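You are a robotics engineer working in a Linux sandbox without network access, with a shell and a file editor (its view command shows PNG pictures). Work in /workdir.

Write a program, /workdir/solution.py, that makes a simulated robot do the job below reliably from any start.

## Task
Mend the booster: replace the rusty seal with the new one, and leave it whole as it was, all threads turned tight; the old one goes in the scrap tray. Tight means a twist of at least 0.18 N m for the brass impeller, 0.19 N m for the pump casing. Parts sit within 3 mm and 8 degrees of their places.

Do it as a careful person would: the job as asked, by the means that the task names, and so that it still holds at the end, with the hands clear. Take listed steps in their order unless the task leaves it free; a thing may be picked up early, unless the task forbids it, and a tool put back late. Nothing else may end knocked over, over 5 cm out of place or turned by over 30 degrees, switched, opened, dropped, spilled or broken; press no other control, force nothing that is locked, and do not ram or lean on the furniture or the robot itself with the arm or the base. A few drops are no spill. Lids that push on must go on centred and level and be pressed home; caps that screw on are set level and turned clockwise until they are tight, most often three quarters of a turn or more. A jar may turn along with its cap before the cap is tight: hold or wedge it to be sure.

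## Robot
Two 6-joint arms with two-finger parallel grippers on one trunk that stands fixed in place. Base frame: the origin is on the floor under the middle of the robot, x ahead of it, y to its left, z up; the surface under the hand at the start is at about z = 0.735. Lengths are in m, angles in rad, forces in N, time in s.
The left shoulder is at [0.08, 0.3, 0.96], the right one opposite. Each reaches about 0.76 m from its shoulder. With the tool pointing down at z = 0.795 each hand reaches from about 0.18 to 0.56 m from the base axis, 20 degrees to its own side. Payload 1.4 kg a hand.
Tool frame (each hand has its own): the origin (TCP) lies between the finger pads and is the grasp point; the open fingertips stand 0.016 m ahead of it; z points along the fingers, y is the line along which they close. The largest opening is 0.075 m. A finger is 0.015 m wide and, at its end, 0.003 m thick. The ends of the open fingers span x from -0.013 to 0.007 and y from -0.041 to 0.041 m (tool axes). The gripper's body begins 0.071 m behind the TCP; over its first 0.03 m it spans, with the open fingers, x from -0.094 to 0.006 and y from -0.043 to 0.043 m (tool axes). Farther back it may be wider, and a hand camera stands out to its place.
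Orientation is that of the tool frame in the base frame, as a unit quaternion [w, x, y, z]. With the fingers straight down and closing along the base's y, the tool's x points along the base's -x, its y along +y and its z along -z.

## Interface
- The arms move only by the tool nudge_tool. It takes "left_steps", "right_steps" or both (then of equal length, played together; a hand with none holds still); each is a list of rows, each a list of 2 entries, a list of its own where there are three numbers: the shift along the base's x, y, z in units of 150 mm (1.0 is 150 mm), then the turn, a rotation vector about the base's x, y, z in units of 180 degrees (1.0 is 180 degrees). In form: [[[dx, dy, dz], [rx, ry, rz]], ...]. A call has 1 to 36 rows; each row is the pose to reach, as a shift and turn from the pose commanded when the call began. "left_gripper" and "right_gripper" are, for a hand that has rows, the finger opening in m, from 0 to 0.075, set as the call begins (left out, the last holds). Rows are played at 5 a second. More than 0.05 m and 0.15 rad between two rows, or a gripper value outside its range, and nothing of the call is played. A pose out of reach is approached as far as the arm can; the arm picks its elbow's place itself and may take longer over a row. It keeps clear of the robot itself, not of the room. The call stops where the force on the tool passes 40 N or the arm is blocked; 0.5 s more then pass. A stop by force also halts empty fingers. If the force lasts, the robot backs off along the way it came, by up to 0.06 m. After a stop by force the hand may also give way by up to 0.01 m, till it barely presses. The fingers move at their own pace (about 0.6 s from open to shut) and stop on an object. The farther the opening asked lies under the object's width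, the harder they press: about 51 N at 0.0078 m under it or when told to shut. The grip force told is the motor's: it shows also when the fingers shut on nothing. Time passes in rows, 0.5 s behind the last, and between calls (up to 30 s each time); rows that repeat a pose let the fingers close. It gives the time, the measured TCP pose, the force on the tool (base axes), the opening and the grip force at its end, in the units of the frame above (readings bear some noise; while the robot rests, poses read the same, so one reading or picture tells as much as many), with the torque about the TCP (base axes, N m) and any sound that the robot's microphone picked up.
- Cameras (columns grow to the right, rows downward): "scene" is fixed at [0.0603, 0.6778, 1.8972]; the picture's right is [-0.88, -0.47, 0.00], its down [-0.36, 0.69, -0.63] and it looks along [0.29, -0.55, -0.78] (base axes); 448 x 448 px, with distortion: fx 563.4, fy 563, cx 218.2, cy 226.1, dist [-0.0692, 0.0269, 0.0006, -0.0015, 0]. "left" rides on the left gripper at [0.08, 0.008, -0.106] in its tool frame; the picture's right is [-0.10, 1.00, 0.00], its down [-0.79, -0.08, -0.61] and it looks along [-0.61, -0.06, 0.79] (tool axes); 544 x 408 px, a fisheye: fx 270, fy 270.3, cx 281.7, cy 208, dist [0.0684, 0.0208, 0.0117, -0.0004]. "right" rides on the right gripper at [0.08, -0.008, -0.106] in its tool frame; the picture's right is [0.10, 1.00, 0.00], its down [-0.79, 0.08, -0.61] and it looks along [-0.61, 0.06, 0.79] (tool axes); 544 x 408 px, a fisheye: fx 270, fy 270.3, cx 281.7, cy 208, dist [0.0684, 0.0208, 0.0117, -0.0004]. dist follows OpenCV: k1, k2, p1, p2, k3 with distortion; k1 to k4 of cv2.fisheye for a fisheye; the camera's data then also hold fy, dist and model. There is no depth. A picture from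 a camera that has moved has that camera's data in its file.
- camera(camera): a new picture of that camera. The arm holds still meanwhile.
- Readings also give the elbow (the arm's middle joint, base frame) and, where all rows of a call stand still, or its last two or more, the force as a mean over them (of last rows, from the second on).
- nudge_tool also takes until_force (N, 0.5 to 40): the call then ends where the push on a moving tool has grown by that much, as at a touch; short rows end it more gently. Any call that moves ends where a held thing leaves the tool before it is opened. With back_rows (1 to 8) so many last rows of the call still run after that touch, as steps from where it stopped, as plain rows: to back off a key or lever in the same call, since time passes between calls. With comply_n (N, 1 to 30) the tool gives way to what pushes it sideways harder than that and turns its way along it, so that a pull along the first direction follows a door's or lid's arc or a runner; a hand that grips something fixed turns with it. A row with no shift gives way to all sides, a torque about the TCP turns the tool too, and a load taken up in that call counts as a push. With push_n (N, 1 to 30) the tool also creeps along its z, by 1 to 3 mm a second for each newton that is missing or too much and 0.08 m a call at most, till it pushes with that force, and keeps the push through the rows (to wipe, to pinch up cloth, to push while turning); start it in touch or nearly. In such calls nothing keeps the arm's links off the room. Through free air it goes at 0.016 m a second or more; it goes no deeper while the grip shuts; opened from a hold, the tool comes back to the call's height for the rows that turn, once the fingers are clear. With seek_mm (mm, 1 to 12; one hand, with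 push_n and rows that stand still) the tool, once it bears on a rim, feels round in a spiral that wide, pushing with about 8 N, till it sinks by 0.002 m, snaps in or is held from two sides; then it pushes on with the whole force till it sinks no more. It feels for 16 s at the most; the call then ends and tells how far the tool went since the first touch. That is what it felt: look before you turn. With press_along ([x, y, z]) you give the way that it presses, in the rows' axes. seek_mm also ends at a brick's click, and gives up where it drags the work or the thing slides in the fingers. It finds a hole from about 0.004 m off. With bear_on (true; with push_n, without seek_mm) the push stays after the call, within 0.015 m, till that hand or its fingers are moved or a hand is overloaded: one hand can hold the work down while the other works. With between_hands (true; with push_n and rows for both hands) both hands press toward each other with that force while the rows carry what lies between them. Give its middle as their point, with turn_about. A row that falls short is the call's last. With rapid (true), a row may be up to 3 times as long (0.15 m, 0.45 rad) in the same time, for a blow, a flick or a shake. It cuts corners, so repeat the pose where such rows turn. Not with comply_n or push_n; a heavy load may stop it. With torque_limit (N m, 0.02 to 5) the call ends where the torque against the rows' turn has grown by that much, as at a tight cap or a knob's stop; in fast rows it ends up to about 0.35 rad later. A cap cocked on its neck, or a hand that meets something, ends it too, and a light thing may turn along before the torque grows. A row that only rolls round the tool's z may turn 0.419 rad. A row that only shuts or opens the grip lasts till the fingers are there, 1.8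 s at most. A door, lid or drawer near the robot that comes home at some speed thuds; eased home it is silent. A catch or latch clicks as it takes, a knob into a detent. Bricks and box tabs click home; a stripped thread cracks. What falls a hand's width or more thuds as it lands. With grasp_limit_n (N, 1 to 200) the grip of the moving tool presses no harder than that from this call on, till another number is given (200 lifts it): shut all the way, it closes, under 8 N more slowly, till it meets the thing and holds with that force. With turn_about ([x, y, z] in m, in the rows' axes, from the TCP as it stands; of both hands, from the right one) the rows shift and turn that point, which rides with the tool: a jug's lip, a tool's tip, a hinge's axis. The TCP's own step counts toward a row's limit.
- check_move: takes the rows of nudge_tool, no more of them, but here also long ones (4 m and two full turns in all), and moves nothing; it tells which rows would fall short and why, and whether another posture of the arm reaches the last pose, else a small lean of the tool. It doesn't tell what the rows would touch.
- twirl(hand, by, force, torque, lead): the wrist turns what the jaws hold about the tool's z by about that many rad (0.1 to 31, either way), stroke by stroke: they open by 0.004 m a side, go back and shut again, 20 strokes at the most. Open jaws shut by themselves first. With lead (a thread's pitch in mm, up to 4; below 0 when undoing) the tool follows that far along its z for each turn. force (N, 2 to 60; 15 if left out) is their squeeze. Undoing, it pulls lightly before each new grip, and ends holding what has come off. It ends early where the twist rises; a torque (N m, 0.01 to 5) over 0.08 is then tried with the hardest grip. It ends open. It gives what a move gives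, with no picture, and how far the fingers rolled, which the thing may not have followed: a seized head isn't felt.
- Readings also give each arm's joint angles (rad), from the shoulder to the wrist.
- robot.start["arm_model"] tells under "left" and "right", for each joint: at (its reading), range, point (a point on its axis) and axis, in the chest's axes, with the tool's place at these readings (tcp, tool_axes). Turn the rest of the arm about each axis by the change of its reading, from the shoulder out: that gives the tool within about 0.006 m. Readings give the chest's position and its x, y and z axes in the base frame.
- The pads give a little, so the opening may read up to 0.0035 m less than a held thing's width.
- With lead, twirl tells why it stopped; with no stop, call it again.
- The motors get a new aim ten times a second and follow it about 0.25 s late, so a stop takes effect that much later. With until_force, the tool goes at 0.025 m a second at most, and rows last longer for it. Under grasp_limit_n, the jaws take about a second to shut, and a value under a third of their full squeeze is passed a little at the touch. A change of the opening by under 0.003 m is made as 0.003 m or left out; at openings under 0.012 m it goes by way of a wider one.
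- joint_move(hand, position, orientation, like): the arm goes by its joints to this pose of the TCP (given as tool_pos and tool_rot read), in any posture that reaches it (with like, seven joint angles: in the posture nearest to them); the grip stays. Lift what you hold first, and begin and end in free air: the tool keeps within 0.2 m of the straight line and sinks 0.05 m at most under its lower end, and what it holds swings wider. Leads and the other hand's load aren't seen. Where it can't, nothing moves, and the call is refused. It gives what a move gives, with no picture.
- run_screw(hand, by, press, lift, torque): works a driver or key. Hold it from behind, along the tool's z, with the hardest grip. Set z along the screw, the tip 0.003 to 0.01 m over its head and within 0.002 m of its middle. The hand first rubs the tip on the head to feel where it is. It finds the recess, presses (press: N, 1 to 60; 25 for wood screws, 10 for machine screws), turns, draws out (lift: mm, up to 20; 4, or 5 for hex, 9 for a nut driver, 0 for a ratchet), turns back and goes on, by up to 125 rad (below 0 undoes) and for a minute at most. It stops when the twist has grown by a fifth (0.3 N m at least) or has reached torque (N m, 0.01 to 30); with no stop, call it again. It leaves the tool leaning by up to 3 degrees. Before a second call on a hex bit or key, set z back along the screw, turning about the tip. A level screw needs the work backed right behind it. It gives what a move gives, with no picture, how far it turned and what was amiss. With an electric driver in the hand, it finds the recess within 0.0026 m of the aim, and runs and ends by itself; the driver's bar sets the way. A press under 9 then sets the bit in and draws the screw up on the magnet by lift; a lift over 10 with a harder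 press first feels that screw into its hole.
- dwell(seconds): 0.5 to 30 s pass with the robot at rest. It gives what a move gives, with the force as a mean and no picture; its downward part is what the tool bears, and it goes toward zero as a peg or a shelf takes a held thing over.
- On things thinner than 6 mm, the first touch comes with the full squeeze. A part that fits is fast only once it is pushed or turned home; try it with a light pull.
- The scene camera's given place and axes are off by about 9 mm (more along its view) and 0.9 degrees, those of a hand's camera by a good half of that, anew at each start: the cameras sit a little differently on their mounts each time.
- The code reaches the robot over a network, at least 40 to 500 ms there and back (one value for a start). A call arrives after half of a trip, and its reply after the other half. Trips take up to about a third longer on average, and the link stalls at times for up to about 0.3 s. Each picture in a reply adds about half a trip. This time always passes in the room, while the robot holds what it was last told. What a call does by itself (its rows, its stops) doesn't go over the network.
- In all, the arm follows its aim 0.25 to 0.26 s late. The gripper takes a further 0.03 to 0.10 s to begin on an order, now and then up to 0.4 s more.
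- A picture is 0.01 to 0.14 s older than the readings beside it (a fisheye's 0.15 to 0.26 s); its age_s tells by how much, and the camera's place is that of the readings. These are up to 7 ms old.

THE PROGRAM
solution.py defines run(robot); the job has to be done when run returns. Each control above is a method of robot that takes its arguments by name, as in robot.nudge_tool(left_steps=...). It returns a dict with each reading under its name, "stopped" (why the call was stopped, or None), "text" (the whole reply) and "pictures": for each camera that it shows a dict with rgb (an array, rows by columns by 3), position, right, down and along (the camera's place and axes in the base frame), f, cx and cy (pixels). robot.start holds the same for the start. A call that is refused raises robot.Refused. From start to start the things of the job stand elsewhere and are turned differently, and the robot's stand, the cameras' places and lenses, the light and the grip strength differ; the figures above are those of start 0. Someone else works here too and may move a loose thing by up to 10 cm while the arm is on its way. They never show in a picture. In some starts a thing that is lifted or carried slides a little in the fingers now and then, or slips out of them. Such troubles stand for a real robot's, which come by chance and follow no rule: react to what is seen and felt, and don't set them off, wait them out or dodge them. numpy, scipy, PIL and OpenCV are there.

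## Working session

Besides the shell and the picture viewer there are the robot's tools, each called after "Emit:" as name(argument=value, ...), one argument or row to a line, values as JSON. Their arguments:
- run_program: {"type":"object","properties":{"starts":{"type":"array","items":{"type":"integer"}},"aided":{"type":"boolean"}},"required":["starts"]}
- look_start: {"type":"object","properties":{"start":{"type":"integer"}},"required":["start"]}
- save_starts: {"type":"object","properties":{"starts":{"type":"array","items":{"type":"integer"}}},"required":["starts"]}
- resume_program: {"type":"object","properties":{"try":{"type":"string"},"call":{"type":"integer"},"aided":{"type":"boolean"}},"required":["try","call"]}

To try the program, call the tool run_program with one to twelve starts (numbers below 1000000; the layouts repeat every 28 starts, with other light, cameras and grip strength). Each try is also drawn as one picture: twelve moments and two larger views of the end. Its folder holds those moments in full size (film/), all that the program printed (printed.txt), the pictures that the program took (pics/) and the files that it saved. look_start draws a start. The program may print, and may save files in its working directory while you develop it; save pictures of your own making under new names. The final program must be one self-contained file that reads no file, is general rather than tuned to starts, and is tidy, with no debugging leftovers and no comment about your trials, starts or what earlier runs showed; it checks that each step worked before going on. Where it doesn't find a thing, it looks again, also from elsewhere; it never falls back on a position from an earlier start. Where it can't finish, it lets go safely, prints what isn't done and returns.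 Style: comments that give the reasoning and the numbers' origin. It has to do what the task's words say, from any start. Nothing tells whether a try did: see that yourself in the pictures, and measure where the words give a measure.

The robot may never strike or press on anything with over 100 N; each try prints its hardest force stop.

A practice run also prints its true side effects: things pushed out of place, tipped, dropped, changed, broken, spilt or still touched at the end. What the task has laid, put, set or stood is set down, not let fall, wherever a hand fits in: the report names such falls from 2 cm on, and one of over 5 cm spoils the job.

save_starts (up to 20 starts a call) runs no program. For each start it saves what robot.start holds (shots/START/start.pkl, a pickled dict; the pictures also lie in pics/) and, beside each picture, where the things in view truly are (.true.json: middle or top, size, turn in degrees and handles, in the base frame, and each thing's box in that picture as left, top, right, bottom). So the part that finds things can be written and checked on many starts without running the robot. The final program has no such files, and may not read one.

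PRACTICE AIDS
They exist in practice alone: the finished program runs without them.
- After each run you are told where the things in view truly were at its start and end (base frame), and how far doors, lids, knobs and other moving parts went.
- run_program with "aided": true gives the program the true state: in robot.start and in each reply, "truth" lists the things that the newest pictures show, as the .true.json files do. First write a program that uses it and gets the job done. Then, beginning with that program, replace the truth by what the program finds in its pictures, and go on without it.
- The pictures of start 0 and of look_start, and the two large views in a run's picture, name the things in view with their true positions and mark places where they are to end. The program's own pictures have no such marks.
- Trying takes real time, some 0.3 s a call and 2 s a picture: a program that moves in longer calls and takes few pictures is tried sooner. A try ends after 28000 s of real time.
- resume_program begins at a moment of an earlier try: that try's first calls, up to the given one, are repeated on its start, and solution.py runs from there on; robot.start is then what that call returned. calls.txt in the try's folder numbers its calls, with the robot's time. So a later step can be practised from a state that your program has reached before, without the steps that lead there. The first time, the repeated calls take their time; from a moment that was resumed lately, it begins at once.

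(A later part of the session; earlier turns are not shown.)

```bash
cd /workdir; cat dev/p4_arm.py dev/dbg.py
```

```text
# ---------------------------------------------------------------- one arm

# The middle of the pads' ends in the tool's frame, and how much lower the tilted hand's fingertips reach.
PADS, TIPS = np.array([-0.002, 0, 0.007]), 0.0135


class Trouble(Exception):
    """A step has gone wrong."""


def gap(target, frame):
    """Shift and turn, in the outer frame's axes, that take a pose to the target."""
    return np.r_[target[:3, 3] - frame[:3, 3], rotvec(target[:3, :3] @ frame[:3, :3].T)]


def moved(frame, change):
    return pose(frame[:3, 3] + change[:3], rot(change[3:]) @ frame[:3, :3])


def raised(frame, height):
    return pose(frame[:3, 3] + height * UP, frame[:3, :3])


def grasp_pose(point, yaw, tilt):
    """The tool's pose that has its pads at a point, the fingers pointing down and, by `tilt`, along `yaw`."""
    rotation = rot(UP * yaw) @ rot([0, -tilt, 0]) @ np.diag([-1.0, 1, -1])
    return pose(np.asarray(point) - rotation @ PADS, rotation)


def tilt_of(hold):
    """The hand's tilt at which a part stands upright, from the part's pose in the tool's frame."""
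    return np.arctan2(-hold[0, 2], -hold[2, 2])


class Kinematics:
    """The arm's six joints, as robot.start describes them."""

    def __init__(self, model, chest):
        real = [k for k, axis in enumerate(model["axis"]) if np.any(axis)]
        self.home, self.limits = np.array(model["at"])[real], np.array(model["range"])[real]
        self.points, self.axes = np.array(model["point"])[real] + chest, unit(np.array(model["axis"])[real])
        self.tool = pose(np.array(model["tcp"]) + chest,
                         Rotation.from_matrix(np.array(model["tool_axes"]).T).as_matrix())

    def forward(self, angles):
        """The tool's pose and its Jacobian."""
        frame, axes, points = np.eye(4), [], []
        for point, axis, angle in zip(self.points, self.axes, angles - self.home):
            axes.append(frame[:3, :3] @ axis)
            points.append(apply(frame, point))
            frame = frame @ about(point, axis * angle)
        frame = frame @ self.tool
        return frame, np.vstack([np.cross(axes, frame[:3, 3] - points).T, np.transpose(axes)])

    def inverse(self, target, angles, offsets=np.zeros(6)):
        """The joint angles nearest to `angles` that reach the target, and by how much they miss it."""
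        for _ in range(40):
            frame, jacobian = self.forward(angles)
            miss = gap(target, frame)
            if np.linalg.norm(miss) < 2e-5:
                break
            step = np.linalg.solve(jacobian.T @ jacobian + 5e-5 * np.eye(6), jacobian.T @ miss)
            angles = np.clip(angles + step * min(1, 0.4 / np.abs(step).max()), *(self.limits.T + offsets))
        return angles, np.linalg.norm(miss)


class Arm:
    """Moves a hand to true poses in the world's frame.

    The readings come from the motors, whose zeros are off by degrees. Every picture that shows the board gives
    the tool's true pose; from these come the joints' offsets, and the newest one corrects what they leave over.
    """

    def __init__(self, robot, name):
        self.robot, self.name, self.side = robot, name, 1 if name == "left" else -1
        self.kinematics = Kinematics(robot.start["arm_model"][name], np.array(robot.start["chest position"]))
        self.angles = self.kinematics.home
        self.take(robot.start)
        self.command = self.read
        self.mount, self.wood = nominal_mount(self.side), np.zeros(3)
        self.offsets, self.shift, self.rest = np.zeros(6), np.zeros(3), np.zeros(6)
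        self.fixes = []
        # What the hand holds, and that part's pose in the tool's frame.
        self.part, self.hold = None, np.eye(4)

    def take(self, reply):
        self.reply = reply
        w, *xyz = reply[self.name + "_tool_rot"]
        self.read = pose(reply[self.name + "_tool_pos"], Rotation.from_quat([*xyz, w]).as_matrix())
        self.angles = self.kinematics.inverse(self.read, self.angles)[0]
        self.twist, self.width = reply[self.name + "_ft_torque"][2], reply[self.name + "_width"]

    def true_pose(self, angles):
        frame = self.kinematics.forward(angles + self.offsets)[0]
        return moved(frame, self.rest + np.r_[self.shift, 0, 0, 0])

    @property
    def tool(self):
        """Where the tool truly is."""
        return self.true_pose(self.angles)

    @property
    def aim(self):
        """Where it would truly be if it followed its command exactly."""
        return self.true_pose(self.kinematics.inverse(self.command, self.angles)[0])

    @property
    def load(self):
        """Where the held part truly is."""
        return self.tool @ self.hold

    def radial(self, point):
        """The heading from the shoulder to a point."""
        way = point[:2] - (self.kinematics.points[0] + self.shift)[:2]
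        return np.arctan2(way[1], way[0])

    def angles_for(self, target, near):
        angles, miss = self.kinematics.inverse(moved(target, -self.rest - np.r_[self.shift, 0, 0, 0]),
                                               near + self.offsets, self.offsets)
        return angles - self.offsets, miss

    def reaches(self, *targets):
        """Whether the arm gets to all these poses with 3 degrees to spare in every joint."""
        angles = np.r_[self.radial(targets[0][:3, 3]), 0.8, 1.4, 0.6, np.pi / 2, 0]
        for target in targets:
            angles, miss = self.angles_for(target, angles)
            if miss > 5e-4 or np.abs(angles[:, None] - self.kinematics.limits).min() < 0.05 or angles[2] < 0.3:
                return False
            # By check_move, the robot keeps the fingers and the camera this far from its stand and its shoulder;
            # a centimetre is added for the corrections to a command.
            tool = self.kinematics.forward(angles)[0]
            x, y, z = apply(tool, nominal_mount(self.side)[:3, 3])
            if (tool[0, 3] < 0.225 or np.hypot(max(x - 0.14, 0), max(z - 0.825, 0)) < 0.06
                    or np.hypot(x - 0.06, abs(y) - 0.3) < 0.095):
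                return False
        return True

    def learn(self, tool, doubt):
        """Take in a true pose of the tool, known to within `doubt`; None is for an arm that is under strain."""
        if doubt is not None:
            # The joints' offsets explain a pose to about 1.2 mm and 0.3 degrees.
            self.fixes = [fix for fix in self.fixes[-30:] if np.abs(fix[0] - self.angles).max() > 0.04]
            self.fixes += [(self.angles, tool, 1 / np.hypot(doubt, np.repeat([0.0012, 0.005], 3)))]
            # The offsets of the big joints are under a degree, those of the wrist up to five.
            prior = np.diag(1 / np.array([0.015, 0.015, 0.015, 0.05, 0.05, 0.05, 1, 1, 0.01])**2)
            for _ in range(3):
                information, pull = prior.copy(), -prior @ np.r_[self.offsets, 0, 0, self.shift[2]]
                for angles, seen, weight in self.fixes:
                    frame, jacobian = self.kinematics.forward(angles + self.offsets)
                    slopes = np.hstack([jacobian, np.eye(6)[:, :3]]) * weight[:, None]
                    information += slopes.T @ slopes
                    pull += slopes.T @ ((gap(seen, frame) - np.r_[self.shift, 0, 0, 0]) * weight)
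                step = np.linalg.solve(information, pull)
                self.offsets, self.shift = self.offsets + step[:6], self.shift + step[6:]
        self.rest = np.zeros(6)
        self.rest = gap(tool, self.tool)

    def picture(self):
        picture = Picture(self.robot.camera(camera=self.name)["pictures"][self.name])
        picture.tones -= self.wood
        hide_gripper(picture, self.mount, self.width)
        return picture

    def play(self, poses, grip=None, **options):
        """Play true poses as rows; tells why the call was stopped, if it was."""
        angles, commands = self.angles, []
        for target in poses:
            angles = self.angles_for(target, angles)[0]
            commands.append(self.kinematics.forward(angles)[0])
        return self.send(commands, grip, **options)

    def send(self, commands, grip=None, **options):
        rows, last = [], self.command
        for command in commands:
            change = gap(command, last)
            count = max(1, int(np.ceil(max(np.linalg.norm(change[:3]) / 0.045, np.linalg.norm(change[3:]) / 0.14))))
            rows += [moved(last, change * k / count) for k in range(1, count + 1)]
            last = command
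        for first in range(0, len(rows), 36):
            batch = rows[first:first + 36]
            changes = [gap(row, self.command) for row in batch]
            call = {self.name + "_steps": [[(c[:3] / 0.15).tolist(), (c[3:] / np.pi).tolist()] for c in changes]}
            if grip is not None:
                call[self.name + "_gripper"] = float(np.clip(grip, 0, MAX_OPEN))
            self.take(self.robot.nudge_tool(**call, **options))
            stop = self.reply["stopped"] or next((key for key in self.reply if "out of reach" in key), None)
            self.command = self.read if stop else batch[-1]
            if self.part and (self.width < self.part.width - 0.008 or "left the tool" in (stop or "")):
                part, self.part, self.hold = self.part, None, np.eye(4)
                part.on_pump = False
                raise Trouble(f"the {part.name} slips out of the fingers")
            if stop:
                return stop
        return None

    def go(self, *targets, step=0.025, grip=None):
        """Move in straight lines through free air."""
        rows = [self.aim]
        for target in targets:
            start = rows[-1]
            change = gap(target, start)
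            count = max(1, int(np.ceil(max(np.linalg.norm(change[:3]) / step, np.linalg.norm(change[3:]) / 0.1))))
            rows += [moved(start, change * k / count) for k in range(1, count + 1)]
        stop = self.play(rows[1:] + rows[-1:], grip)
        if stop:
            raise Trouble(f"the {self.name} arm was stopped on its way: {stop}")

    def shut(self, part):
        """Grip a part; tells whether something of its width is between the pads."""
        self.send([self.command] * 7, 0, grasp_limit_n=part.squeeze)
        return -0.003 < self.width - part.width < 0.002

    def relax(self):
        """Take the strain out of the arm, so that it doesn't spring away when the fingers open."""
        self.send([self.read] * 2)

    def let_go(self, width):
        self.part, self.hold = None, np.eye(4)
        self.send([self.command] * 3, width)

    def steer(self, change):
        """The command's pose after a change of the held part's pose, or of the empty tool's."""
        return moved(self.aim @ self.hold, change) @ inv(self.hold)

    def settle(self, target, tolerance):
        """Bring the held part, or the empty tool, to a pose in free air.

        Friction lets the joints rest up to 4 mm short of their aim; a fading wiggle shakes that out.
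        """
        for _ in range(3):
            miss = gap(target, self.load)
            if np.linalg.norm(miss[:2]) < tolerance and abs(miss[2]) < 0.0025:
                break
            wiggle = np.r_[0.6 * np.cross(UP, heading(self.radial(target[:3, 3]))) + UP, 0, 0, 0]
            self.play([self.steer(miss + 0.001 * size * wiggle) for size in (5, 5, -4, -4, 3, 3, -2, -2, 1, 1, 0, 0)])

    def lower(self, target, step, tolerance=np.inf, guided=False):
        """Bring the held part, or the empty tool, straight down to a pose; False if it comes to bear before.

        Each step makes up for the sideways miss that the readings show, and waits if that is over `tolerance`.
        The arm is a spring of 1 N a millimetre, so it bears lightly once it trails 3 mm more than it did in free air.
        High above the target, where no touch is due, friction is given more room.
        """
        lags, waits = [], 0
        gain = np.zeros(6) if guided else np.array([0.8, 0.8, 0, 0.4, 0.4, 0.4])
        for _ in range(60):
            height, miss = self.load[2, 3], gap(target, self.load)
            if miss[2] > -0.001:
                return True
            bearing = max(lags + [0.003]) + 0.003 if miss[2] > -0.0065 else max(lags + [0.005]) + 0.005
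            if height - (self.aim @ self.hold)[2, 3] > bearing:
                return False
            waits = waits + 1 if np.linalg.norm(miss[:2]) > tolerance else 0
            drop = 0 if 0 < waits < 4 else min(step, max(-miss[2], 0.002))
            if self.play([self.steer(gain * miss - np.r_[0, 0, drop, 0, 0, 0])] * 2):
                return False
            if drop and height - self.load[2, 3] > 0.6 * drop:
                lags.append(self.load[2, 3] - (self.aim @ self.hold)[2, 3])
        return False
import pickle, traceback, time as _time
np.set_printoptions(suppress=True,linewidth=250,precision=4)
_LOG=[]; _REP=[]; _T={}; _S=dict(calls=0,t=0,pics=0,depth=0)
_NAMES={'casing':'pump casing','diffuser':'white diffuser','impeller':'brass impeller','rusty seal':'rusty seal','new seal':'new seal'}
def mm(v): return '['+' '.join(f'{x*1000:.1f}' for x in np.ravel(v))+']'
def dg(v): return '['+' '.join(f'{np.degrees(x):.1f}' for x in np.ravel(v))+']'
def log(*a): _LOG.append(f"{_S['calls']:4d} {_S['t']:6.1f} "+'  '*_S['depth']+' '.join(str(x) for x in a))
class _Proxy:
    def __init__(s,r): s.r=r; s.start=r.start; s.note(s.keep(r.start))
    def note(s,rep):
        _S['t']=rep.get('t',_S['t'])
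        for t in rep.get('truth',[]) or []:
            if 'centre' in t: _T[t['name']]=t
        for k,v in rep.items():
            if 'sound' in k or 'hear' in k or 'microphone' in k: log('SOUND',k,v)
        if rep.get('stopped'): log('STOP',rep['stopped'][:110])
        for k in rep:
            if 'out of reach' in k: log('REACH',k,rep[k])
        return rep
    def keep(s,rep):
        r=dict(rep); r['pictures']={c:{k:v for k,v in p.items() if k!='rgb'} for c,p in (rep.get('pictures') or {}).items()}; _REP.append(r); return rep
    def nudge_tool(s,**k): _S['calls']+=1; return s.note(s.keep(s.r.nudge_tool(**k)))
    def camera(s,**k): _S['calls']+=1; _S['pics']+=1; return s.note(s.keep(s.r.camera(**k)))
def _truth(part,frame):
    t=_T.get(_NAMES[part.name]); b=_T.get('seal repair kit board')
    if not t or not b or frame is None: return ''
    c=np.array(t['centre'])-np.r_[b['centre'][:2],0]
    return f"err {mm(apply(frame,UP*part.height/2)-c)} ttilt {t['tilt']} tyaw {t['yaw']}"
def _wrap(cls,name,after=None,before=None):
    f=getattr(cls,name)
    def g(self,*a,**k):
        pre=before(self,*a,**k) if before else None
        _S['depth']+=1
        try: r=f(self,*a,**k)
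        finally: _S['depth']-=1
        if after: after(self,r,pre,*a,**k)
        return r
    setattr(cls,name,g)
def _look(j,r,pre,arm,**k):
    f=j.fit; s=gap(arm.tool,pre)
    log('look',arm.name[0],mm(apply(arm.tool,PADS)),f'y{np.degrees(yaw_of(arm.tool)):.0f} sh {f.share():.2f}/{f.count()} sur',mm(s[:3]),dg(s[3:]),'pump',mm(j.pump[:2,3]),dg(yaw_of(j.pump)),
        *(['| LOAD',mm(arm.load[:3,3]),dg(arm.load[:2,2]),f'sh {j.load_fit.share():.2f} c {j.load_fit.colour:.2f} hold',mm(arm.hold[:3,3]),_truth(arm.part,arm.load)] if arm.part else []))
_wrap(Job,'look',_look,lambda j,arm,**k:arm.tool)
def _pf(j): return '' if j.part_fit is None else f'sh {j.part_fit.share():.2f} c {j.part_fit.colour:.2f}'
def _pose(part): return ['ON PUMP'] if part.on_pump else [mm(apply(part.frame,part.middle)),'lean',dg(lean(part.frame)),dg(np.arctan2(part.frame[1,2],part.frame[0,2])),_truth(part,part.frame)] if part.frame is not None else ['NONE']
_wrap(Job,'see_loose',lambda j,r,pre,p,part:log('loose',part.name,*_pose(part),' '.join(f'{f.share():.2f}/{f.quality:.2f}{o:+.2f}' for _,f,o in j.part_fits)))
_wrap(Job,'find_part',lambda j,r,pre,part:log('FOUND',part.name,*_pose(part),f'{j.confirmed[1][0]:.2f} views {len(j.confirmed[0][0][2])}'))
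_wrap(Job,'height_on_pump',lambda j,r,pre,p,part:log('on_pump',part.name,_pf(j),*([mm(r-part.seat),_truth(part,pose(j.on_axis(r)))] if r else ['NONE'])))
_wrap(Job,'see_tray',lambda j,r,pre,p:log('tray',r,j.tray,_T.get('scrap tray',{}).get('centre')))
_wrap(Job,'get_bearings',lambda j,r,pre,arm:log('bearings',arm.name,'shift',mm(arm.shift),'off',dg(arm.offsets),'wood',arm.wood,_T.get('seal repair kit board',{}).get('centre')))
_wrap(Job,'choose_worker',lambda j,r,pre:log('worker',j.worker.name,dg(j.tilt),dg(j.window)))
_wrap(Job,'plan_pick',lambda j,r,pre,part:log('plan_pick',r[0].name,dg(r[1:])))
_wrap(Job,'plan_spot',lambda j,r,pre,*a:log('spot',mm(r[0]),dg(r[1:])))
_wrap(Job,'grip',lambda j,r,pre,arm,part,place:log('grip',r,f'w {arm.width}','pads-place',mm(apply(arm.tool,PADS)-place[:3,3])))
_wrap(Job,'swing',lambda j,r,pre,arm,*a,**k:log('swing',dg(a[0]),'undone',dg(arm.part.undone),'lag',dg(wrap(yaw_of(arm.tool)-yaw_of(arm.aim))),'T',arm.twist,'F',arm.reply[arm.name+'_force'],'w',arm.width,_truth(arm.part,arm.load) if arm.part else ''))
_wrap(Job,'comes_free',lambda j,r,pre,arm,*a:log('free',r,mm(arm.tool[2,3]-pre)),lambda j,arm,*a:arm.tool[2,3])
_wrap(Job,'tighten',lambda j,r,pre,arm:log('TIGHT',r,arm.twist))
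_wrap(Job,'blocked',lambda j,r,pre,arm,l:log('BLOCKED at',l,mm(arm.load[:3,3])))
_wrap(Arm,'settle',lambda a,r,pre,t,tol:log('settle',_S['calls']-pre,mm(gap(t,a.load)[:3]),dg(gap(t,a.load)[3:])) if _S['calls']>pre else None,lambda *a:_S['calls'])
def _step(a,r,pre,*x,**k):
    if 'path' in _S: _S['path'].append(a.load[:3,3]-_S['goal'][:3,3])
_wrap(Arm,'play',_step)
def _lb(a,t,*x,**k): _S['path']=[]; _S['goal']=t
_wrap(Arm,'lower',lambda a,r,pre,t,*x,**k:log('lower',r,f'to {t[2,3]*1000:.1f} lag',mm(a.tool[2,3]-a.aim[2,3]),' '.join(mm(p) for p in _S.pop('path')[-9:])),_lb)
def _save(j,name):
    def b(job,*a):
        log('=====',name,*[getattr(x,'name','') for x in a])
    return b
for _n in ('take_off','put_on','pick','insert','screw_on','put_down','lift_out','find_part','withdraw'): _wrap(Job,_n,None,(lambda n:lambda j,*a,**k:log('==',n,*[x if isinstance(x,str) else getattr(x,'name','') for x in a]))(_n))
def _state(j):
    ix=lambda x,l:None if x is None else l.index(x)
    return dict(job={k:v for k,v in vars(j).items() if k in('pump','tray','tilt','window','avoided')},active=ix(j.active,j.arms),worker=ix(j.worker,j.arms),
      arms=[dict({k:v for k,v in vars(a).items() if k not in('robot','part','kinematics','reply')},part=ix(a.part,j.parts)) for a in j.arms],
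      parts=[{k:v for k,v in vars(p).items() if k in('frame','on_pump','undone','quality','handled')} for p in j.parts],start=_REP[0])
def _keep(j,*a,**k): pickle.dump(_state(j),open(f"state_{_S['calls']}.pkl",'wb'))
def _restore(robot,f):
    st=pickle.load(open(f,'rb')); now=robot.start; robot.start=st['start']; j=Job(robot); vars(j).update(st['job']); _REP[0]=st['start']
    j.active=None if st['active'] is None else j.arms[st['active']]; j.worker=j.arms[st['worker']]
    for a,d in zip(j.arms,st['arms']): vars(a).update(d); a.part=None if d['part'] is None else j.parts[d['part']]
    for p,d in zip(j.parts,st['parts']): vars(p).update(d)
    return j
def _where(*a,**k):
    b=_T.get('seal repair kit board')
    if b: log('TRUTH',' | '.join(f"{n} {mm(np.array(_T[m]['centre'])-np.r_[b['centre'][:2],0])} t{_T[m]['tilt']} y{_T[m]['yaw']}" for n,m in _NAMES.items() if m in _T))
def _note(j,t): log('TROUBLE',t); _keep(j); _where()
for _n in ('take_off','put_on'): _wrap(Job,_n,None,_keep)
Job.note=_note
_run=run
def run(robot):
    t0=_time.process_time()
    try: (globals().get('_exp') or _run)(_Proxy(robot))
    except Exception: s=traceback.format_exc(); log(s); print(s[-900:])
    finally:
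        _where(); print(_LOG[-1][:300]); log('END'); print('\n'.join(l[:260] for l in _LOG if any(w in l for w in('TROUBLE','FOUND','TIGHT T','BLOCKED','STOP stopped')) and 'torque grew' not in l and 'left the tool' not in l)); pickle.dump(_REP,open('replies.pkl','wb')); open('log.txt','w').write('\n'.join(_LOG)+'\n'); print('calls',_S['calls'],'pics',_S['pics'],'t',_S['t'],'cpu',round(_time.process_time()-t0))
```

```bash
cd /workdir; cat dev/p3_parts.py; cat dev/p2_models.py
```

```text
def casing_edges(eye):
    edges = Edges()
    add_rim(edges, eye, 0.0412, 0, LOW, BRIGHT, 1, OUTLINE)
    add_sides(edges, eye, 0.0412, 0.004, 0.038, BRIGHT, 1)
    add_rim(edges, eye, 0.0404, 0.0474, HIGH, BRIGHT, 1, OUTLINE, [(0.025, 0.05, 0.072), (0.034, 0.05, 0.059)])
    add_rim(edges, eye, 0.012, 0.0715, TOP, WARM, 1, HOLE)
    add_rim(edges, eye, 0.015, 0.0715, TOP, WARM, -1, HOLE)
    corners = 0.0235 * heading(np.arange(7) * np.pi / 3) + 0.071 * UP
    for start, end in zip(corners, corners[1:]):
        out = unit((start + end) * [1, 1, 0])
        if ((eye - start) @ out < 0) == (eye[2] > 0.071) and clear_of(start[None], eye, [(0, 0, 0.041, 0, 0.047)])[0]:
            edges.line(start, end, 10, out + UP, BRIGHT, 1, DETAIL)
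        elif eye[2] > 0.071:
            edges.line(start, end, 10, out, COLOUR, 1, DETAIL)
    return edges


def diffuser_edges(eye):
    edges = Edges()
    add_rim(edges, eye, 0.0305, 0, LOW, COLOUR, 1, OUTLINE)
    add_sides(edges, eye, 0.0305, 0.002, 0.038, COLOUR, 1)
    add_rim(edges, eye, 0.0305, 0.0393, HIGH, COLOUR, 1, OUTLINE, [(0.017, 0.039, 0.049)])
    add_rim(edges, eye, 0.012, 0.0478, TOP, BRIGHT, 1, HOLE)
    add_rim(edges, eye, 0.0275, 0, UNDER, BRIGHT, 1, HOLE)
    if unit(eye - 0.048 * UP)[2] > GRAZING:
        add_rim(edges, eye, 0.0305, 0.0387, NEAR, COLOUR, 1, DETAIL, weight=0.3)
    else:
        add_rim(edges, eye, 0.016, 0.048, HIGH, COLOUR, 1, OUTLINE, [(0.03, 0, 0.039)])
    return edges


def impeller_edges(eye):
    edges = Edges()
    add_rim(edges, eye, 0.026, 0, LOW if eye[2] > 0 else ALL, WARM, -1, OUTLINE, weight=2)
    add_rim(edges, eye, 0.00445, 0.0139, TOP, BRIGHT, 1, HOLE)
    add_rim(edges, eye, 0.0088, 0.0139, TOP, BRIGHT, -1, DETAIL, weight=0.5)
    add_rim(edges, eye, 0.00445, 0, UNDER, BRIGHT, 1, HOLE)
    return edges


def new_seal_edges(eye):
    edges = Edges()
    add_rim(edges, eye, 0.013, 0, LOW, COLOUR, 1, OUTLINE)
    add_sides(edges, eye, 0.0128, 0, 0.02, COLOUR, 1)
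    add_rim(edges, eye, 0.0128, 0.015, NEAR, WARM, -1, DETAIL, weight=0.5)
    add_rim(edges, eye, 0.0128, 0.02, HIGH, COLOUR, 1, OUTLINE)
    add_rim(edges, eye, 0.0128, 0.005, NEAR, WARM, 1, DETAIL, weight=0.5)
    if not 0 < eye[2] < 0.02:
        add_rim(edges, eye, 0.0128, np.clip(eye[2], 0, 0.02), NEAR, COLOUR, 1, DETAIL)
    add_rim(edges, eye, 0.0069, 0.02, TOP, WARM, 1, HOLE)
    add_rim(edges, eye, 0.0069, 0, UNDER, WARM, 1, HOLE)
    return edges


def rusty_seal_edges(eye):
    edges = Edges()
    add_rim(edges, eye, 0.0127, 0, LOW, COLOUR, 1, OUTLINE)
    add_sides(edges, eye, 0.0129, 0.002, 0.02, COLOUR, 1)
    add_rim(edges, eye, 0.0129, 0.0197, HIGH, COLOUR, 1, OUTLINE)
    add_rim(edges, eye, 0.0063, 0.0197, TOP, WARM, 1, HOLE)
    add_rim(edges, eye, 0.0063, 0, UNDER, COLOUR, 1, HOLE)
    return edges


# ---------------------------------------------------------------- finding things by their colours

# Bounds on brightness, warmth and redness, each less that of the wood in the same light, and how soft they are.
DARK = (-9, -9, -9), (-0.65, 0.15, 0.1)
GREY = (-0.55, -0.62, -0.24), (9, -0.2, 0.0)
STEEL = (-1.6, -0.62, -0.24), (9, -0.12, 0.02)
COOL = (-9, -9, -9), (9, -0.3, 0.0)
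BRASS = (-9, 0.33, -0.1), (9, 9, 0.48)
BLUISH = (-9, -9, -9), (-0.3, -0.62, 0.0)
MOTOR = (-9, -9, -9), (-0.3, -0.85, -0.33)
RUST = (-9, -0.1, 0.11), (-0.45, 0.5, 0.42)
RED = (-9, -0.1, 0.42), (9, 9, 9)
SOFTNESS = np.array([0.25, 0.15, 0.07])
MOTOR_PROBES = [(0.04, 0.772, NEAR, MOTOR, 1), (0.04, 0.805, NEAR, MOTOR, 1), (0.038, MOTOR_Z, SIDES, MOTOR, 1),
                (0.055, 0.754, NEAR, MOTOR, -1), (0.042, 0.84, NEAR, MOTOR, -1), (0.052, MOTOR_Z, SIDES, MOTOR, -1)]
TRAY_PROBES = [(0.02, 0.012, ALL, RED, 1), (0.04, 0.015, ALL, RED, 2), (0.072, 0.015, ALL, RED, -1)]
PROBE_ANGLES = {NEAR: np.linspace(-0.9, 0.9, 5), LOW: np.linspace(-0.9, 0.9, 5), SIDES: np.array([-1.45, 1.45])}


def colour_scores(picture, frames, probes):
    """How well a round thing's colours fit at each of its poses in the camera's frame: 1 at best.

    A probe is (radius, height, arc, colour, weight); a negative weight says that the colour has ended there.
    """
    turn, shift = frames[:, :3, :3], frames[:, :3, 3]
    eye = -np.einsum("kji,kj->ki", turn, shift)
    score, total = np.zeros((2, len(frames)))
    for radius, z, arc, (low, high), weight in probes:
        rise = unit(eye - z * UP)[:, 2]
        facing = np.arctan2(eye[:, 1], eye[:, 0]) + np.pi * (arc == LOW) * (rise < 0)
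        # An end face counts as far as it is turned to the eye.
        weight = weight * np.clip({TOP: rise, UNDER: -rise}.get(arc, 1) / 0.8, 0, 1)
        points = radius * heading(facing[:, None] + PROBE_ANGLES.get(arc, np.arange(8) * np.pi / 4)) + z * UP
        pixels = picture.project(np.einsum("kij,knj->kni", turn, points) + shift[:, None])
        tones = picture.sample(pixels, picture.tones)
        match = np.clip((np.minimum(tones - low, high - tones) / SOFTNESS).min(-1) + 0.5, 0, 1)
        seen = picture.shows(pixels)
        score += weight * (match * seen).sum(1) / np.maximum(seen.sum(1), 0.7 * seen.shape[1])
        total += np.maximum(weight, 0)
    return score / total


def edge_scores(picture, frames, edges):
    """The share of a thing's edges that has a fitting contrast across it, for each of its poses."""
    points, tangents, across, channel, sign = (column[::2] for column in edges.arrays()[:5])
    pixels, ahead, beside = (picture.project(np.einsum("kij,nj->kni", frames[:, :3, :3], points + 2e-4 * way)
                                             + frames[:, None, :3, 3]) for way in (0, tangents, across))
    normals = unit(ahead - pixels)[..., ::-1] * [1, -1]
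    normals *= 2 * np.sign(((beside - pixels) * normals).sum(-1))[..., None]
    rise = contrast(picture.sample(pixels + normals) - picture.sample(pixels - normals), channel, sign)
    return (np.clip(rise / 25, -0.3, 1) * picture.shows(pixels)).mean(1)


def shifted(frame, shifts):
    """Copies of a pose, moved along the outer frame's axes."""
    frames = np.tile(frame, (len(shifts), 1, 1))
    frames[:, :3, 3] += shifts
    return frames


def find_motor(picture, frame, places):
    """At which of these places in a frame the pump's blue motor stands, if at any."""
    scores = colour_scores(picture, frame @ shifted(np.eye(4), places), MOTOR_PROBES)
    return places[scores >= 0.95 * scores.max()].mean(0) if scores.max() > 0.4 else None


class Part:
    """A loose part: its looks, how it is held, how it sits in the pump, and where it is.

    `profile` lists the corners (radius, height) of its hull. `seat` is the height of its underside in the pump, and
    `ledges` are those at which it can catch on the way there.
    """

    def __init__(self, name, edges, probes, profile, width, opening, squeeze, grip_height, seat, ledges=(),
                 turns=0, lead=0.0, reversible=False):
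        self.name, self.edges, self.probes = name, edges, probes
        self.radius, self.height = np.max(profile, 0)
        self.hull = np.vstack([radius * heading(np.arange(16) * np.pi / 8) + z * UP for radius, z in profile])
        self.middle, self.reversible = UP * self.height / 2, reversible
        self.width, self.opening, self.squeeze, self.grip_height = width, opening, squeeze, grip_height
        self.seat, self.ledges, self.thread, self.lead = seat, ledges, 2 * np.pi * turns, lead / (2 * np.pi)
        # Its pose while it lies loose and has been seen; on the pump, the angle by which it is unscrewed.
        self.frame, self.on_pump, self.undone, self.handled = None, True, 0.0, False
        # How well it fitted when it was last seen in the hand.
        self.quality = np.inf

    def level(self):
        """The height of its underside on the pump."""
        return self.seat + self.lead * np.clip(self.undone, 0, self.thread)

    def bottom(self, frame):
        return apply(frame, self.hull)[:, 2].min()

    def reverse(self, frame):
        return frame @ about(self.middle, [np.pi, 0, 0])

    def hold(self, tool, frame):
        """Its pose in the tool's frame, with y along the line on which the fingers close."""
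        hold = inv(tool) @ frame
        return spun(self.reverse(hold) if self.reversible and hold[2, 2] > 0 else hold, [0, 1, 0])

    def lies_alike(self, one, other):
        along = one[:3, 2] @ other[:3, 2]
        return (np.linalg.norm(apply(one, self.middle) - apply(other, self.middle)) < 0.012
                and (abs(along) if self.reversible else along) > 0.95)

    def resting(self, place, rotation):
        """Its pose when it rests, turned so, on a level surface with its middle over `place`."""
        return pose(place - (rotation @ self.middle) * [1, 1, 0] - self.bottom(pose(rotation=rotation)) * UP, rotation)

    def fit(self, picture, frame, spread, reaches=(4, 3, 2, 2)):
        fit = Fit(picture, frame, self.edges, spread, reaches, self.middle)
        fit.colour = colour_scores(picture, fit.frame[None], self.probes)[0]
        fit.quality = fit.share() + 0.4 * fit.colour
        fit.sound = fit.share() > 0.3 and fit.colour > 0.35 and fit.quality > 0.58
        return fit

    def find(self, picture, frames, spread, penalty=0.0):
        """The best fit that grows out of these poses in the camera's frame, or None if the part isn't there.

        The colours tell roughly where it may be; around each such place the edges pick the poses worth a fit.
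        """
        penalty = np.broadcast_to(penalty, len(frames))
        colours = colour_scores(picture, frames, self.probes)
        middles = frames[:, :3, 3] + frames[:, :3, :3] @ self.middle
        best, most = None, 0.0
        for seed in best_apart(np.where(colours > 0.3, colours, -np.inf), middles, 0.025, 3):
            near = np.flatnonzero((np.linalg.norm(middles - middles[seed], axis=1) < 0.025)
                                  & (colours > 0.6 * colours[seed]))
            near = near[np.argsort(-colours[near])[:2500]]
            scores = edge_scores(picture, frames[near], self.edges(inv(frames[seed])[:3, 3]))
            for k in near[best_apart(scores + 0.3 * colours[near] - penalty[near], middles[near], 0.0025, 5)]:
                fit = self.fit(picture, frames[k], spread)
                if fit.sound and fit.quality - penalty[k] > most:
                    best, most = fit, fit.quality - penalty[k]
        return best

    def find_turned(self, picture, frames, shifts, slack):
        """The best fit from poses in the world that differ in their turn, each at the best of these shifts."""
        starts = []
        for frame in frames:
            tries = picture.frame @ shifted(frame, shifts)
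            colours = colour_scores(picture, tries, self.probes)
            near = np.argsort(-colours)[:60]
            scores = colours[near] + edge_scores(picture, tries[near], self.edges(inv(tries[near[0]])[:3, 3]))
            starts.append((scores.max(), tries[near[scores.argmax()]]))
        # Poses 30 degrees apart leave the outline up to a quarter of the radius off.
        reach = np.clip(0.25 * self.radius * picture.focal[0] / np.linalg.norm(starts[0][1][:3, 3]), 4, 10)
        fits = [self.fit(picture, start, [slack] * 3 + [0.2] * 3, np.geomspace(reach, 2, 7))
                for _, start in sorted(starts, key=lambda start: -start[0])[:24]]
        return max(fits, key=lambda fit: fit.quality)


def make_parts():
    casing = Part("casing", casing_edges,
                  [(0.04, 0.008, NEAR, DARK, 1), (0.04, 0.03, NEAR, DARK, 1), (0.036, 0.05, ALL, DARK, 1),
                   (0.019, 0.071, ALL, DARK, 1), (0.0135, 0.0715, TOP, DARK, -0.7), (0.046, 0.025, SIDES, DARK, -1),
                   (0.045, -0.002, LOW, DARK, -0.5)],
                  [(0.041, 0), (0.041, 0.048), (0.0235, 0.072)], width=0.0395, opening=MAX_OPEN, squeeze=200,
                  grip_height=0.068, seat=0.840, ledges=(0.879,), turns=2, lead=0.003)
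    diffuser = Part("diffuser", diffuser_edges,
                    [(0.0305, 0.006, NEAR, GREY, 0.5), (0.0305, 0.025, NEAR, GREY, 1), (0.026, 0.04, ALL, GREY, 1.5),
                     (0.036, 0.02, SIDES, GREY, -0.7), (0.034, -0.002, LOW, GREY, -0.7)],
                    [(0.0305, 0), (0.0305, 0.04), (0.016, 0.048)], width=0.0602, opening=MAX_OPEN, squeeze=30,
                    grip_height=0.033, seat=0.839, ledges=(0.871, 0.847))
    impeller = Part("impeller", impeller_edges,
                    [(0.023, 0.002, NEAR, BRASS, 1), (0.016, 0.006, ALL, BRASS, 1), (0.022, 0.003, SIDES, BRASS, 1),
                     (0.03, 0, LOW, BRASS, -1), (0.031, 0.002, SIDES, BRASS, -0.5)],
                    [(0.026, 0), (0.025, 0.012), (0.009, 0.014)], width=0.0502, opening=0.07, squeeze=200,
                    grip_height=0.008, seat=0.859, ledges=(0.870,), turns=3, lead=0.00125)
    rusty = Part("rusty seal", rusty_seal_edges,
                 [(0.0127, 0.003, NEAR, RUST, 1), (0.013, 0.016, NEAR, RUST, 1), (0.0105, 0.02, ALL, RUST, 1),
                  (0.016, 0.008, SIDES, RUST, -0.5), (0.0155, -0.001, LOW, RUST, -0.5)],
                 [(0.013, 0), (0.013, 0.02)], width=0.0248, opening=0.04, squeeze=30, grip_height=0.018, seat=0.839,
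                 reversible=True)
    new = Part("new seal", new_seal_edges,
               [(0.012, 0.009, NEAR, COOL, 0.3), (0.018, 0.009, SIDES, COOL, -0.1)]
               + [probe for z, end in ((0.02, TOP), (0, UNDER)) for probe in
                  ((0.003, z, end, BLUISH, 1), (0.01, z, end, STEEL, 0.7), (0.01, z, end, BLUISH, -0.7))],
               [(0.013, 0), (0.013, 0.02)], width=0.0248, opening=0.044, squeeze=30, grip_height=0.0175, seat=0.839,
               ledges=(0.870, 0.858), reversible=True)
    return casing, diffuser, impeller, rusty, new
# ---------------------------------------------------------------- the hand as its camera sees it

MAX_OPEN = 0.075
# Outline of a finger in the tool's frame, its pad at y = 0: the pad's far edge, then the finger's back.
PAD_EDGE = np.array([[0.0049, 0, 0.0166], [-0.0081, 0, 0.0153], [-0.0463, 0, -0.0420]])
BACK_EDGE = np.array([[0.0070, 0.0022, 0.0159], [0.0088, 0.0061, -0.0144], [0.0106, 0.0173, -0.0461]])


def nominal_mount(side):
    """The camera's pose in the tool's frame; side is +1 for the left hand, -1 for the right."""
    along = unit([-0.6093, -0.0597 * side, 0.7907])
    right = np.array([-0.0975 * side, 0.9952, 0])
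    right = unit(right - along * (right @ along))
    return pose([0.0795, 0.0078 * side, -0.106], np.column_stack([right, np.cross(along, right), along]))


def finger_outline(finger, width):
    return [(edge + [0, width / 2, 0]) * [1, finger, 1] for edge in (PAD_EDGE, BACK_EDGE)]


def gripper_edges(side):
    """The open gripper's outline, which is dark against all that lies behind it."""
    edges = Edges()
    for finger in (-1, 1):
        pad, back = finger_outline(finger, MAX_OPEN)
        edges.line(pad[0], pad[1], 4, [0, -finger, 0.3], BRIGHT)
        edges.line(pad[1], 0.1 * pad[1] + 0.9 * pad[2], 22, [0, -finger, 0], BRIGHT)
        edges.line(back[0], back[1], 14, [0, finger, 0], BRIGHT)
        edges.line(back[1], back[2], 16, [0, finger, 0], BRIGHT)
        edges.line((2 * pad[0] + back[0]) / 3, (pad[0] + 2 * back[0]) / 3, 2, UP, BRIGHT)
    edges.line([0.005, 0.008 * side, -0.0621], [0.005, 0.022 * side, -0.0621], 8, UP, BRIGHT)
    edges.line([0.005, -0.016 * side, -0.0722], [0.005, -0.002 * side, -0.0722], 8, UP, BRIGHT)
    return edges


def fit_mount(picture, side):
    """Fit the open fingers' outline, which tells the camera's true pose on the tool."""
    mount = nominal_mount(side)
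    edges = gripper_edges(side)
    fits = [Fit(picture, inv(mount), lambda eye: edges, [0.0035] * 3 + [0.005] * 3, [14, 8, 5, 3, 2, 2],
                mount[:3, 3], [dx, dy, dz, 0, 0, 0])
            for dx, dz in ((0.004, 0.004), (-0.004, -0.004), (0.004, -0.004), (-0.004, 0.004))
            for dy in (-0.005, 0, 0.005)]
    return max(fits, key=lambda fit: fit.merit)


def hide_gripper(picture, mount, width):
    to_camera = inv(mount)
    for finger in (-1, 1):
        pad, back = finger_outline(finger, width)
        root = np.array([[0.011, width / 2 + 0.02, -0.06], [0.011, width / 2, -0.06],
                         [-0.06, width / 2, -0.065]]) * [1, finger, 1]
        picture.hide(apply(to_camera, np.vstack([pad[:2], back[:2], (pad[1] + pad[2]) / 2])), 2)
        picture.hide(apply(to_camera, np.vstack([pad[1:], back[1:], root])), 2)
    body = [[0.008, y, z] for y in np.linspace(-0.06, 0.06, 7) for z in (-0.059, -0.15)]
    picture.hide(apply(to_camera, body), 2)


# ---------------------------------------------------------------- shapes
# All sizes are measured in pictures of the things. The world's frame is the board's: its origin is on the floor
# under the board's middle. The pump's frame has its origin on the floor under the shaft. A loose part's frame has
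# its origin in the middle of its underside and z along its axis.

TABLE_Z, BOARD_Z = 0.735, 0.747
BOARD_HALF = np.array([0.165, 0.44])
PLATE_HALF, PLATE_Z = np.array([0.0599, 0.0648]), 0.7543
MOTOR_Z, COLLAR_Z, SHAFT_Z = 0.79, 0.847, 0.870
# Pieces of a circle about a round thing's axis: all of it; the arc on the wall that faces the eye; its two ends;
# the arc that is outline, on a wall's low or high corner; all of it, if it is in view on the top or the underside.
ALL, NEAR, SIDES, LOW, HIGH, TOP, UNDER = range(7)
GRAZING = 0.15


def clear_of(points, eye, cylinders):
    """Which points the eye sees past upright cylinders (x, y, radius, bottom, top)."""
    seen = np.ones(len(points), bool)
    way = eye - points
    flat = np.maximum((way[:, :2]**2).sum(1), 1e-12)
    rise = np.where(np.abs(way[:, 2]) < 1e-9, 1e-9, way[:, 2])
    for x, y, radius, bottom, top in cylinders:
        ends = np.sort(np.stack([(bottom - points[:, 2]) / rise, (top - points[:, 2]) / rise]), 0)
        first, last = np.maximum(ends[0], 0), np.minimum(ends[1], 1)
        offset = points[:, :2] - [x, y]
        nearest = np.clip(-(offset * way[:, :2]).sum(1) / flat, first, np.maximum(first, last))
        seen &= (first >= last) | (np.linalg.norm(offset + nearest[:, None] * way[:, :2], axis=1) > radius)
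    return seen


def rectangle_sides(half, frame=np.eye(4)):
    corners = apply(frame, np.array([[1, -1, 0], [1, 1, 0], [-1, 1, 0], [-1, -1, 0]]) * [half[0], half[1], 0])
    return [(corners[k], corners[(k + 1) % 4], frame[:3, :3] @ heading(k * np.pi / 2)) for k in range(4)]


def tangent_angle(eye, radius):
    return np.arccos(min(radius / max(np.linalg.norm(eye[:2]), 1e-6), 1))


def add_rim(edges, eye, radius, z, arc, channel, sign, group, hidden_by=(), weight=1.0):
    """A circle about the axis, or an arc of it; `sign` holds outward, and on a wall downward."""
    half, rise = tangent_angle(eye, radius), unit(eye - z * UP)[2]
    if (arc == TOP and rise < GRAZING) or (arc == UNDER and rise > -GRAZING):
        return
    near, far = (-half, half), (half, 2 * np.pi - half)
    first, last = {NEAR: near, LOW: near if rise > 0 else far, HIGH: far if rise > 0 else near}.get(arc, (0, 2 * np.pi))
    count = max(int((last - first) * np.sqrt(radius) * 70), 1)
    out = heading(np.arctan2(eye[1], eye[0]) + first + (last - first) * (np.arange(count) + 0.5) / count)
    points = radius * out + z * UP
    seen = clear_of(points, eye, [(0, 0, *cylinder) for cylinder in hidden_by])
    across = out * (arc != NEAR) + UP * {NEAR: -1, LOW: -1, HIGH: 1}.get(arc, 0)
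    edges.add(points[seen], np.cross(UP, out[seen]), across[seen], channel, sign, group, weight)


def add_sides(edges, eye, radius, bottom, top, channel, sign, group=OUTLINE):
    """The two lines where a cylinder's wall turns away from the eye."""
    for turn in (-1, 1):
        out = heading(np.arctan2(eye[1], eye[0]) + turn * tangent_angle(eye, radius))
        count = int((top - bottom) * np.linalg.norm(unit(eye - top * UP)[:2]) / 0.0016) + 1
        edges.line(radius * out + bottom * UP, radius * out + top * UP, count, out, channel, sign, group)


def bench_edges(eye, board, stack):
    """Edges of the pump's body and of the board, whose pose is given in the pump's frame, if it is given.

    `stack` lists what sits on the pump as cylinders (radius, bottom, top).
    """
    edges = Edges()
    for start, end, out in [] if board is None else rectangle_sides(BOARD_HALF, board):
        level = UP * (TABLE_Z if (eye - start) @ out > 0 else BOARD_Z)
        edges.line(start + level, end + level, int(np.linalg.norm(end - start) / 0.008), out, WARM, -1, BOARD, 0.5)
    for start, end, out in rectangle_sides(PLATE_HALF):
        level = UP * (BOARD_Z if (eye - start) @ out > 0 else PLATE_Z)
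        edges.line(start + level, end + level, 40, out, BRIGHT, 1, PLATE)
    ring = heading(np.arange(10) * np.pi / 5)
    for centre in np.array([[1, 1, 1], [1, -1, 1], [-1, 1, 1], [-1, -1, 1]]) * [0.0493, 0.0543, 0.7577]:
        far = ring[ring @ unit((eye - centre) * [1, 1, 0]) < 0.4]
        edges.add(centre + 0.0032 * far, np.cross(UP, far), far, BRIGHT, -1, SCREWS)
    columns = edges.arrays()
    seen = clear_of(columns[0], eye, [(0, 0, 0.045, 0.753, 0.847), (0.06, 0, 0.016, 0.82, 0.845)]
                    + [(0, 0, radius + 0.003, bottom, top) for radius, bottom, top in stack])
    edges.parts = [[column[seen] for column in columns]]
    add_sides(edges, eye, 0.042, 0.826, 0.837, BRIGHT, 1, FLANGE)
    add_rim(edges, eye, 0.042, 0.8265, NEAR, WARM, -1, FLANGE)
    # The bright ring round the seal's seat, as far as the collar and the parts leave it in view.
    if all(radius < 0.03 for radius, _, _ in stack) and eye[2] - 0.841 > 0.5 * np.linalg.norm(eye[:2]):
        add_rim(edges, eye, 0.01645, 0.8419, ALL, BRIGHT, -1, DETAIL, [(0.007, 0.84, 0.871), *stack])
    return edges


def bench_guesses(picture, camera, motor, stack):
    """Poses of the camera in the pump's frame that best lay the board's outline on the border of the wood.

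    `camera` is its pose by the readings, whose turn may be 7 degrees off; `motor` is the ray on which it sees
    the pump's blue motor. For each turn that is tried, that ray tells where the camera stands.
    """
    points, _, normals, _, _, group, _ = edge_pixels(picture, lambda points, _: apply(inv(camera), points),
                                                     bench_edges(camera[:3, 3], np.eye(4), stack))
    outline = group <= PLATE
    points, normals = points[outline], normals[outline] * np.where(group[outline] == BOARD, 1, -1)[:, None]
    turns = grid([0.12, 0.12, 0.12], 0.02)
    rotations = Rotation.from_rotvec(turns).as_matrix() @ camera[:3, :3]
    rays = rotations @ motor
    eyes = MOTOR_Z * UP + rays * (camera[2, 3] - MOTOR_Z) / rays[:, 2:]
    pixels = picture.project(np.einsum("kji,knj->kni", rotations, points - eyes[:, None]))
    wood = np.clip(cv2.GaussianBlur(picture.tones[..., 1], (0, 0), 2), -0.5, 0)
    score = ((picture.sample(pixels - 5 * normals, wood) - picture.sample(pixels + 5 * normals, wood))
             * picture.shows(pixels)).sum(1)
    return [pose(eyes[k], rotations[k]) for k in best_apart(score, turns, 0.05, 4)]


def grid(reach, step):
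    """Shifts that fill a box of half sizes `reach`."""
    axes = [np.arange(-round(half / step), round(half / step) + 1) * step for half in reach]
    return np.stack(np.meshgrid(*axes), -1).reshape(-1, 3)


def best_apart(score, places, distance, count):
    """The best scores' indices, with no two places nearer than the distance."""
    score, best = np.array(score, float), []
    while len(best) < count and np.isfinite(score).any():
        best.append(score.argmax())
        score[np.linalg.norm(places - places[best[-1]], axis=1) < distance] = -np.inf
    return best
```

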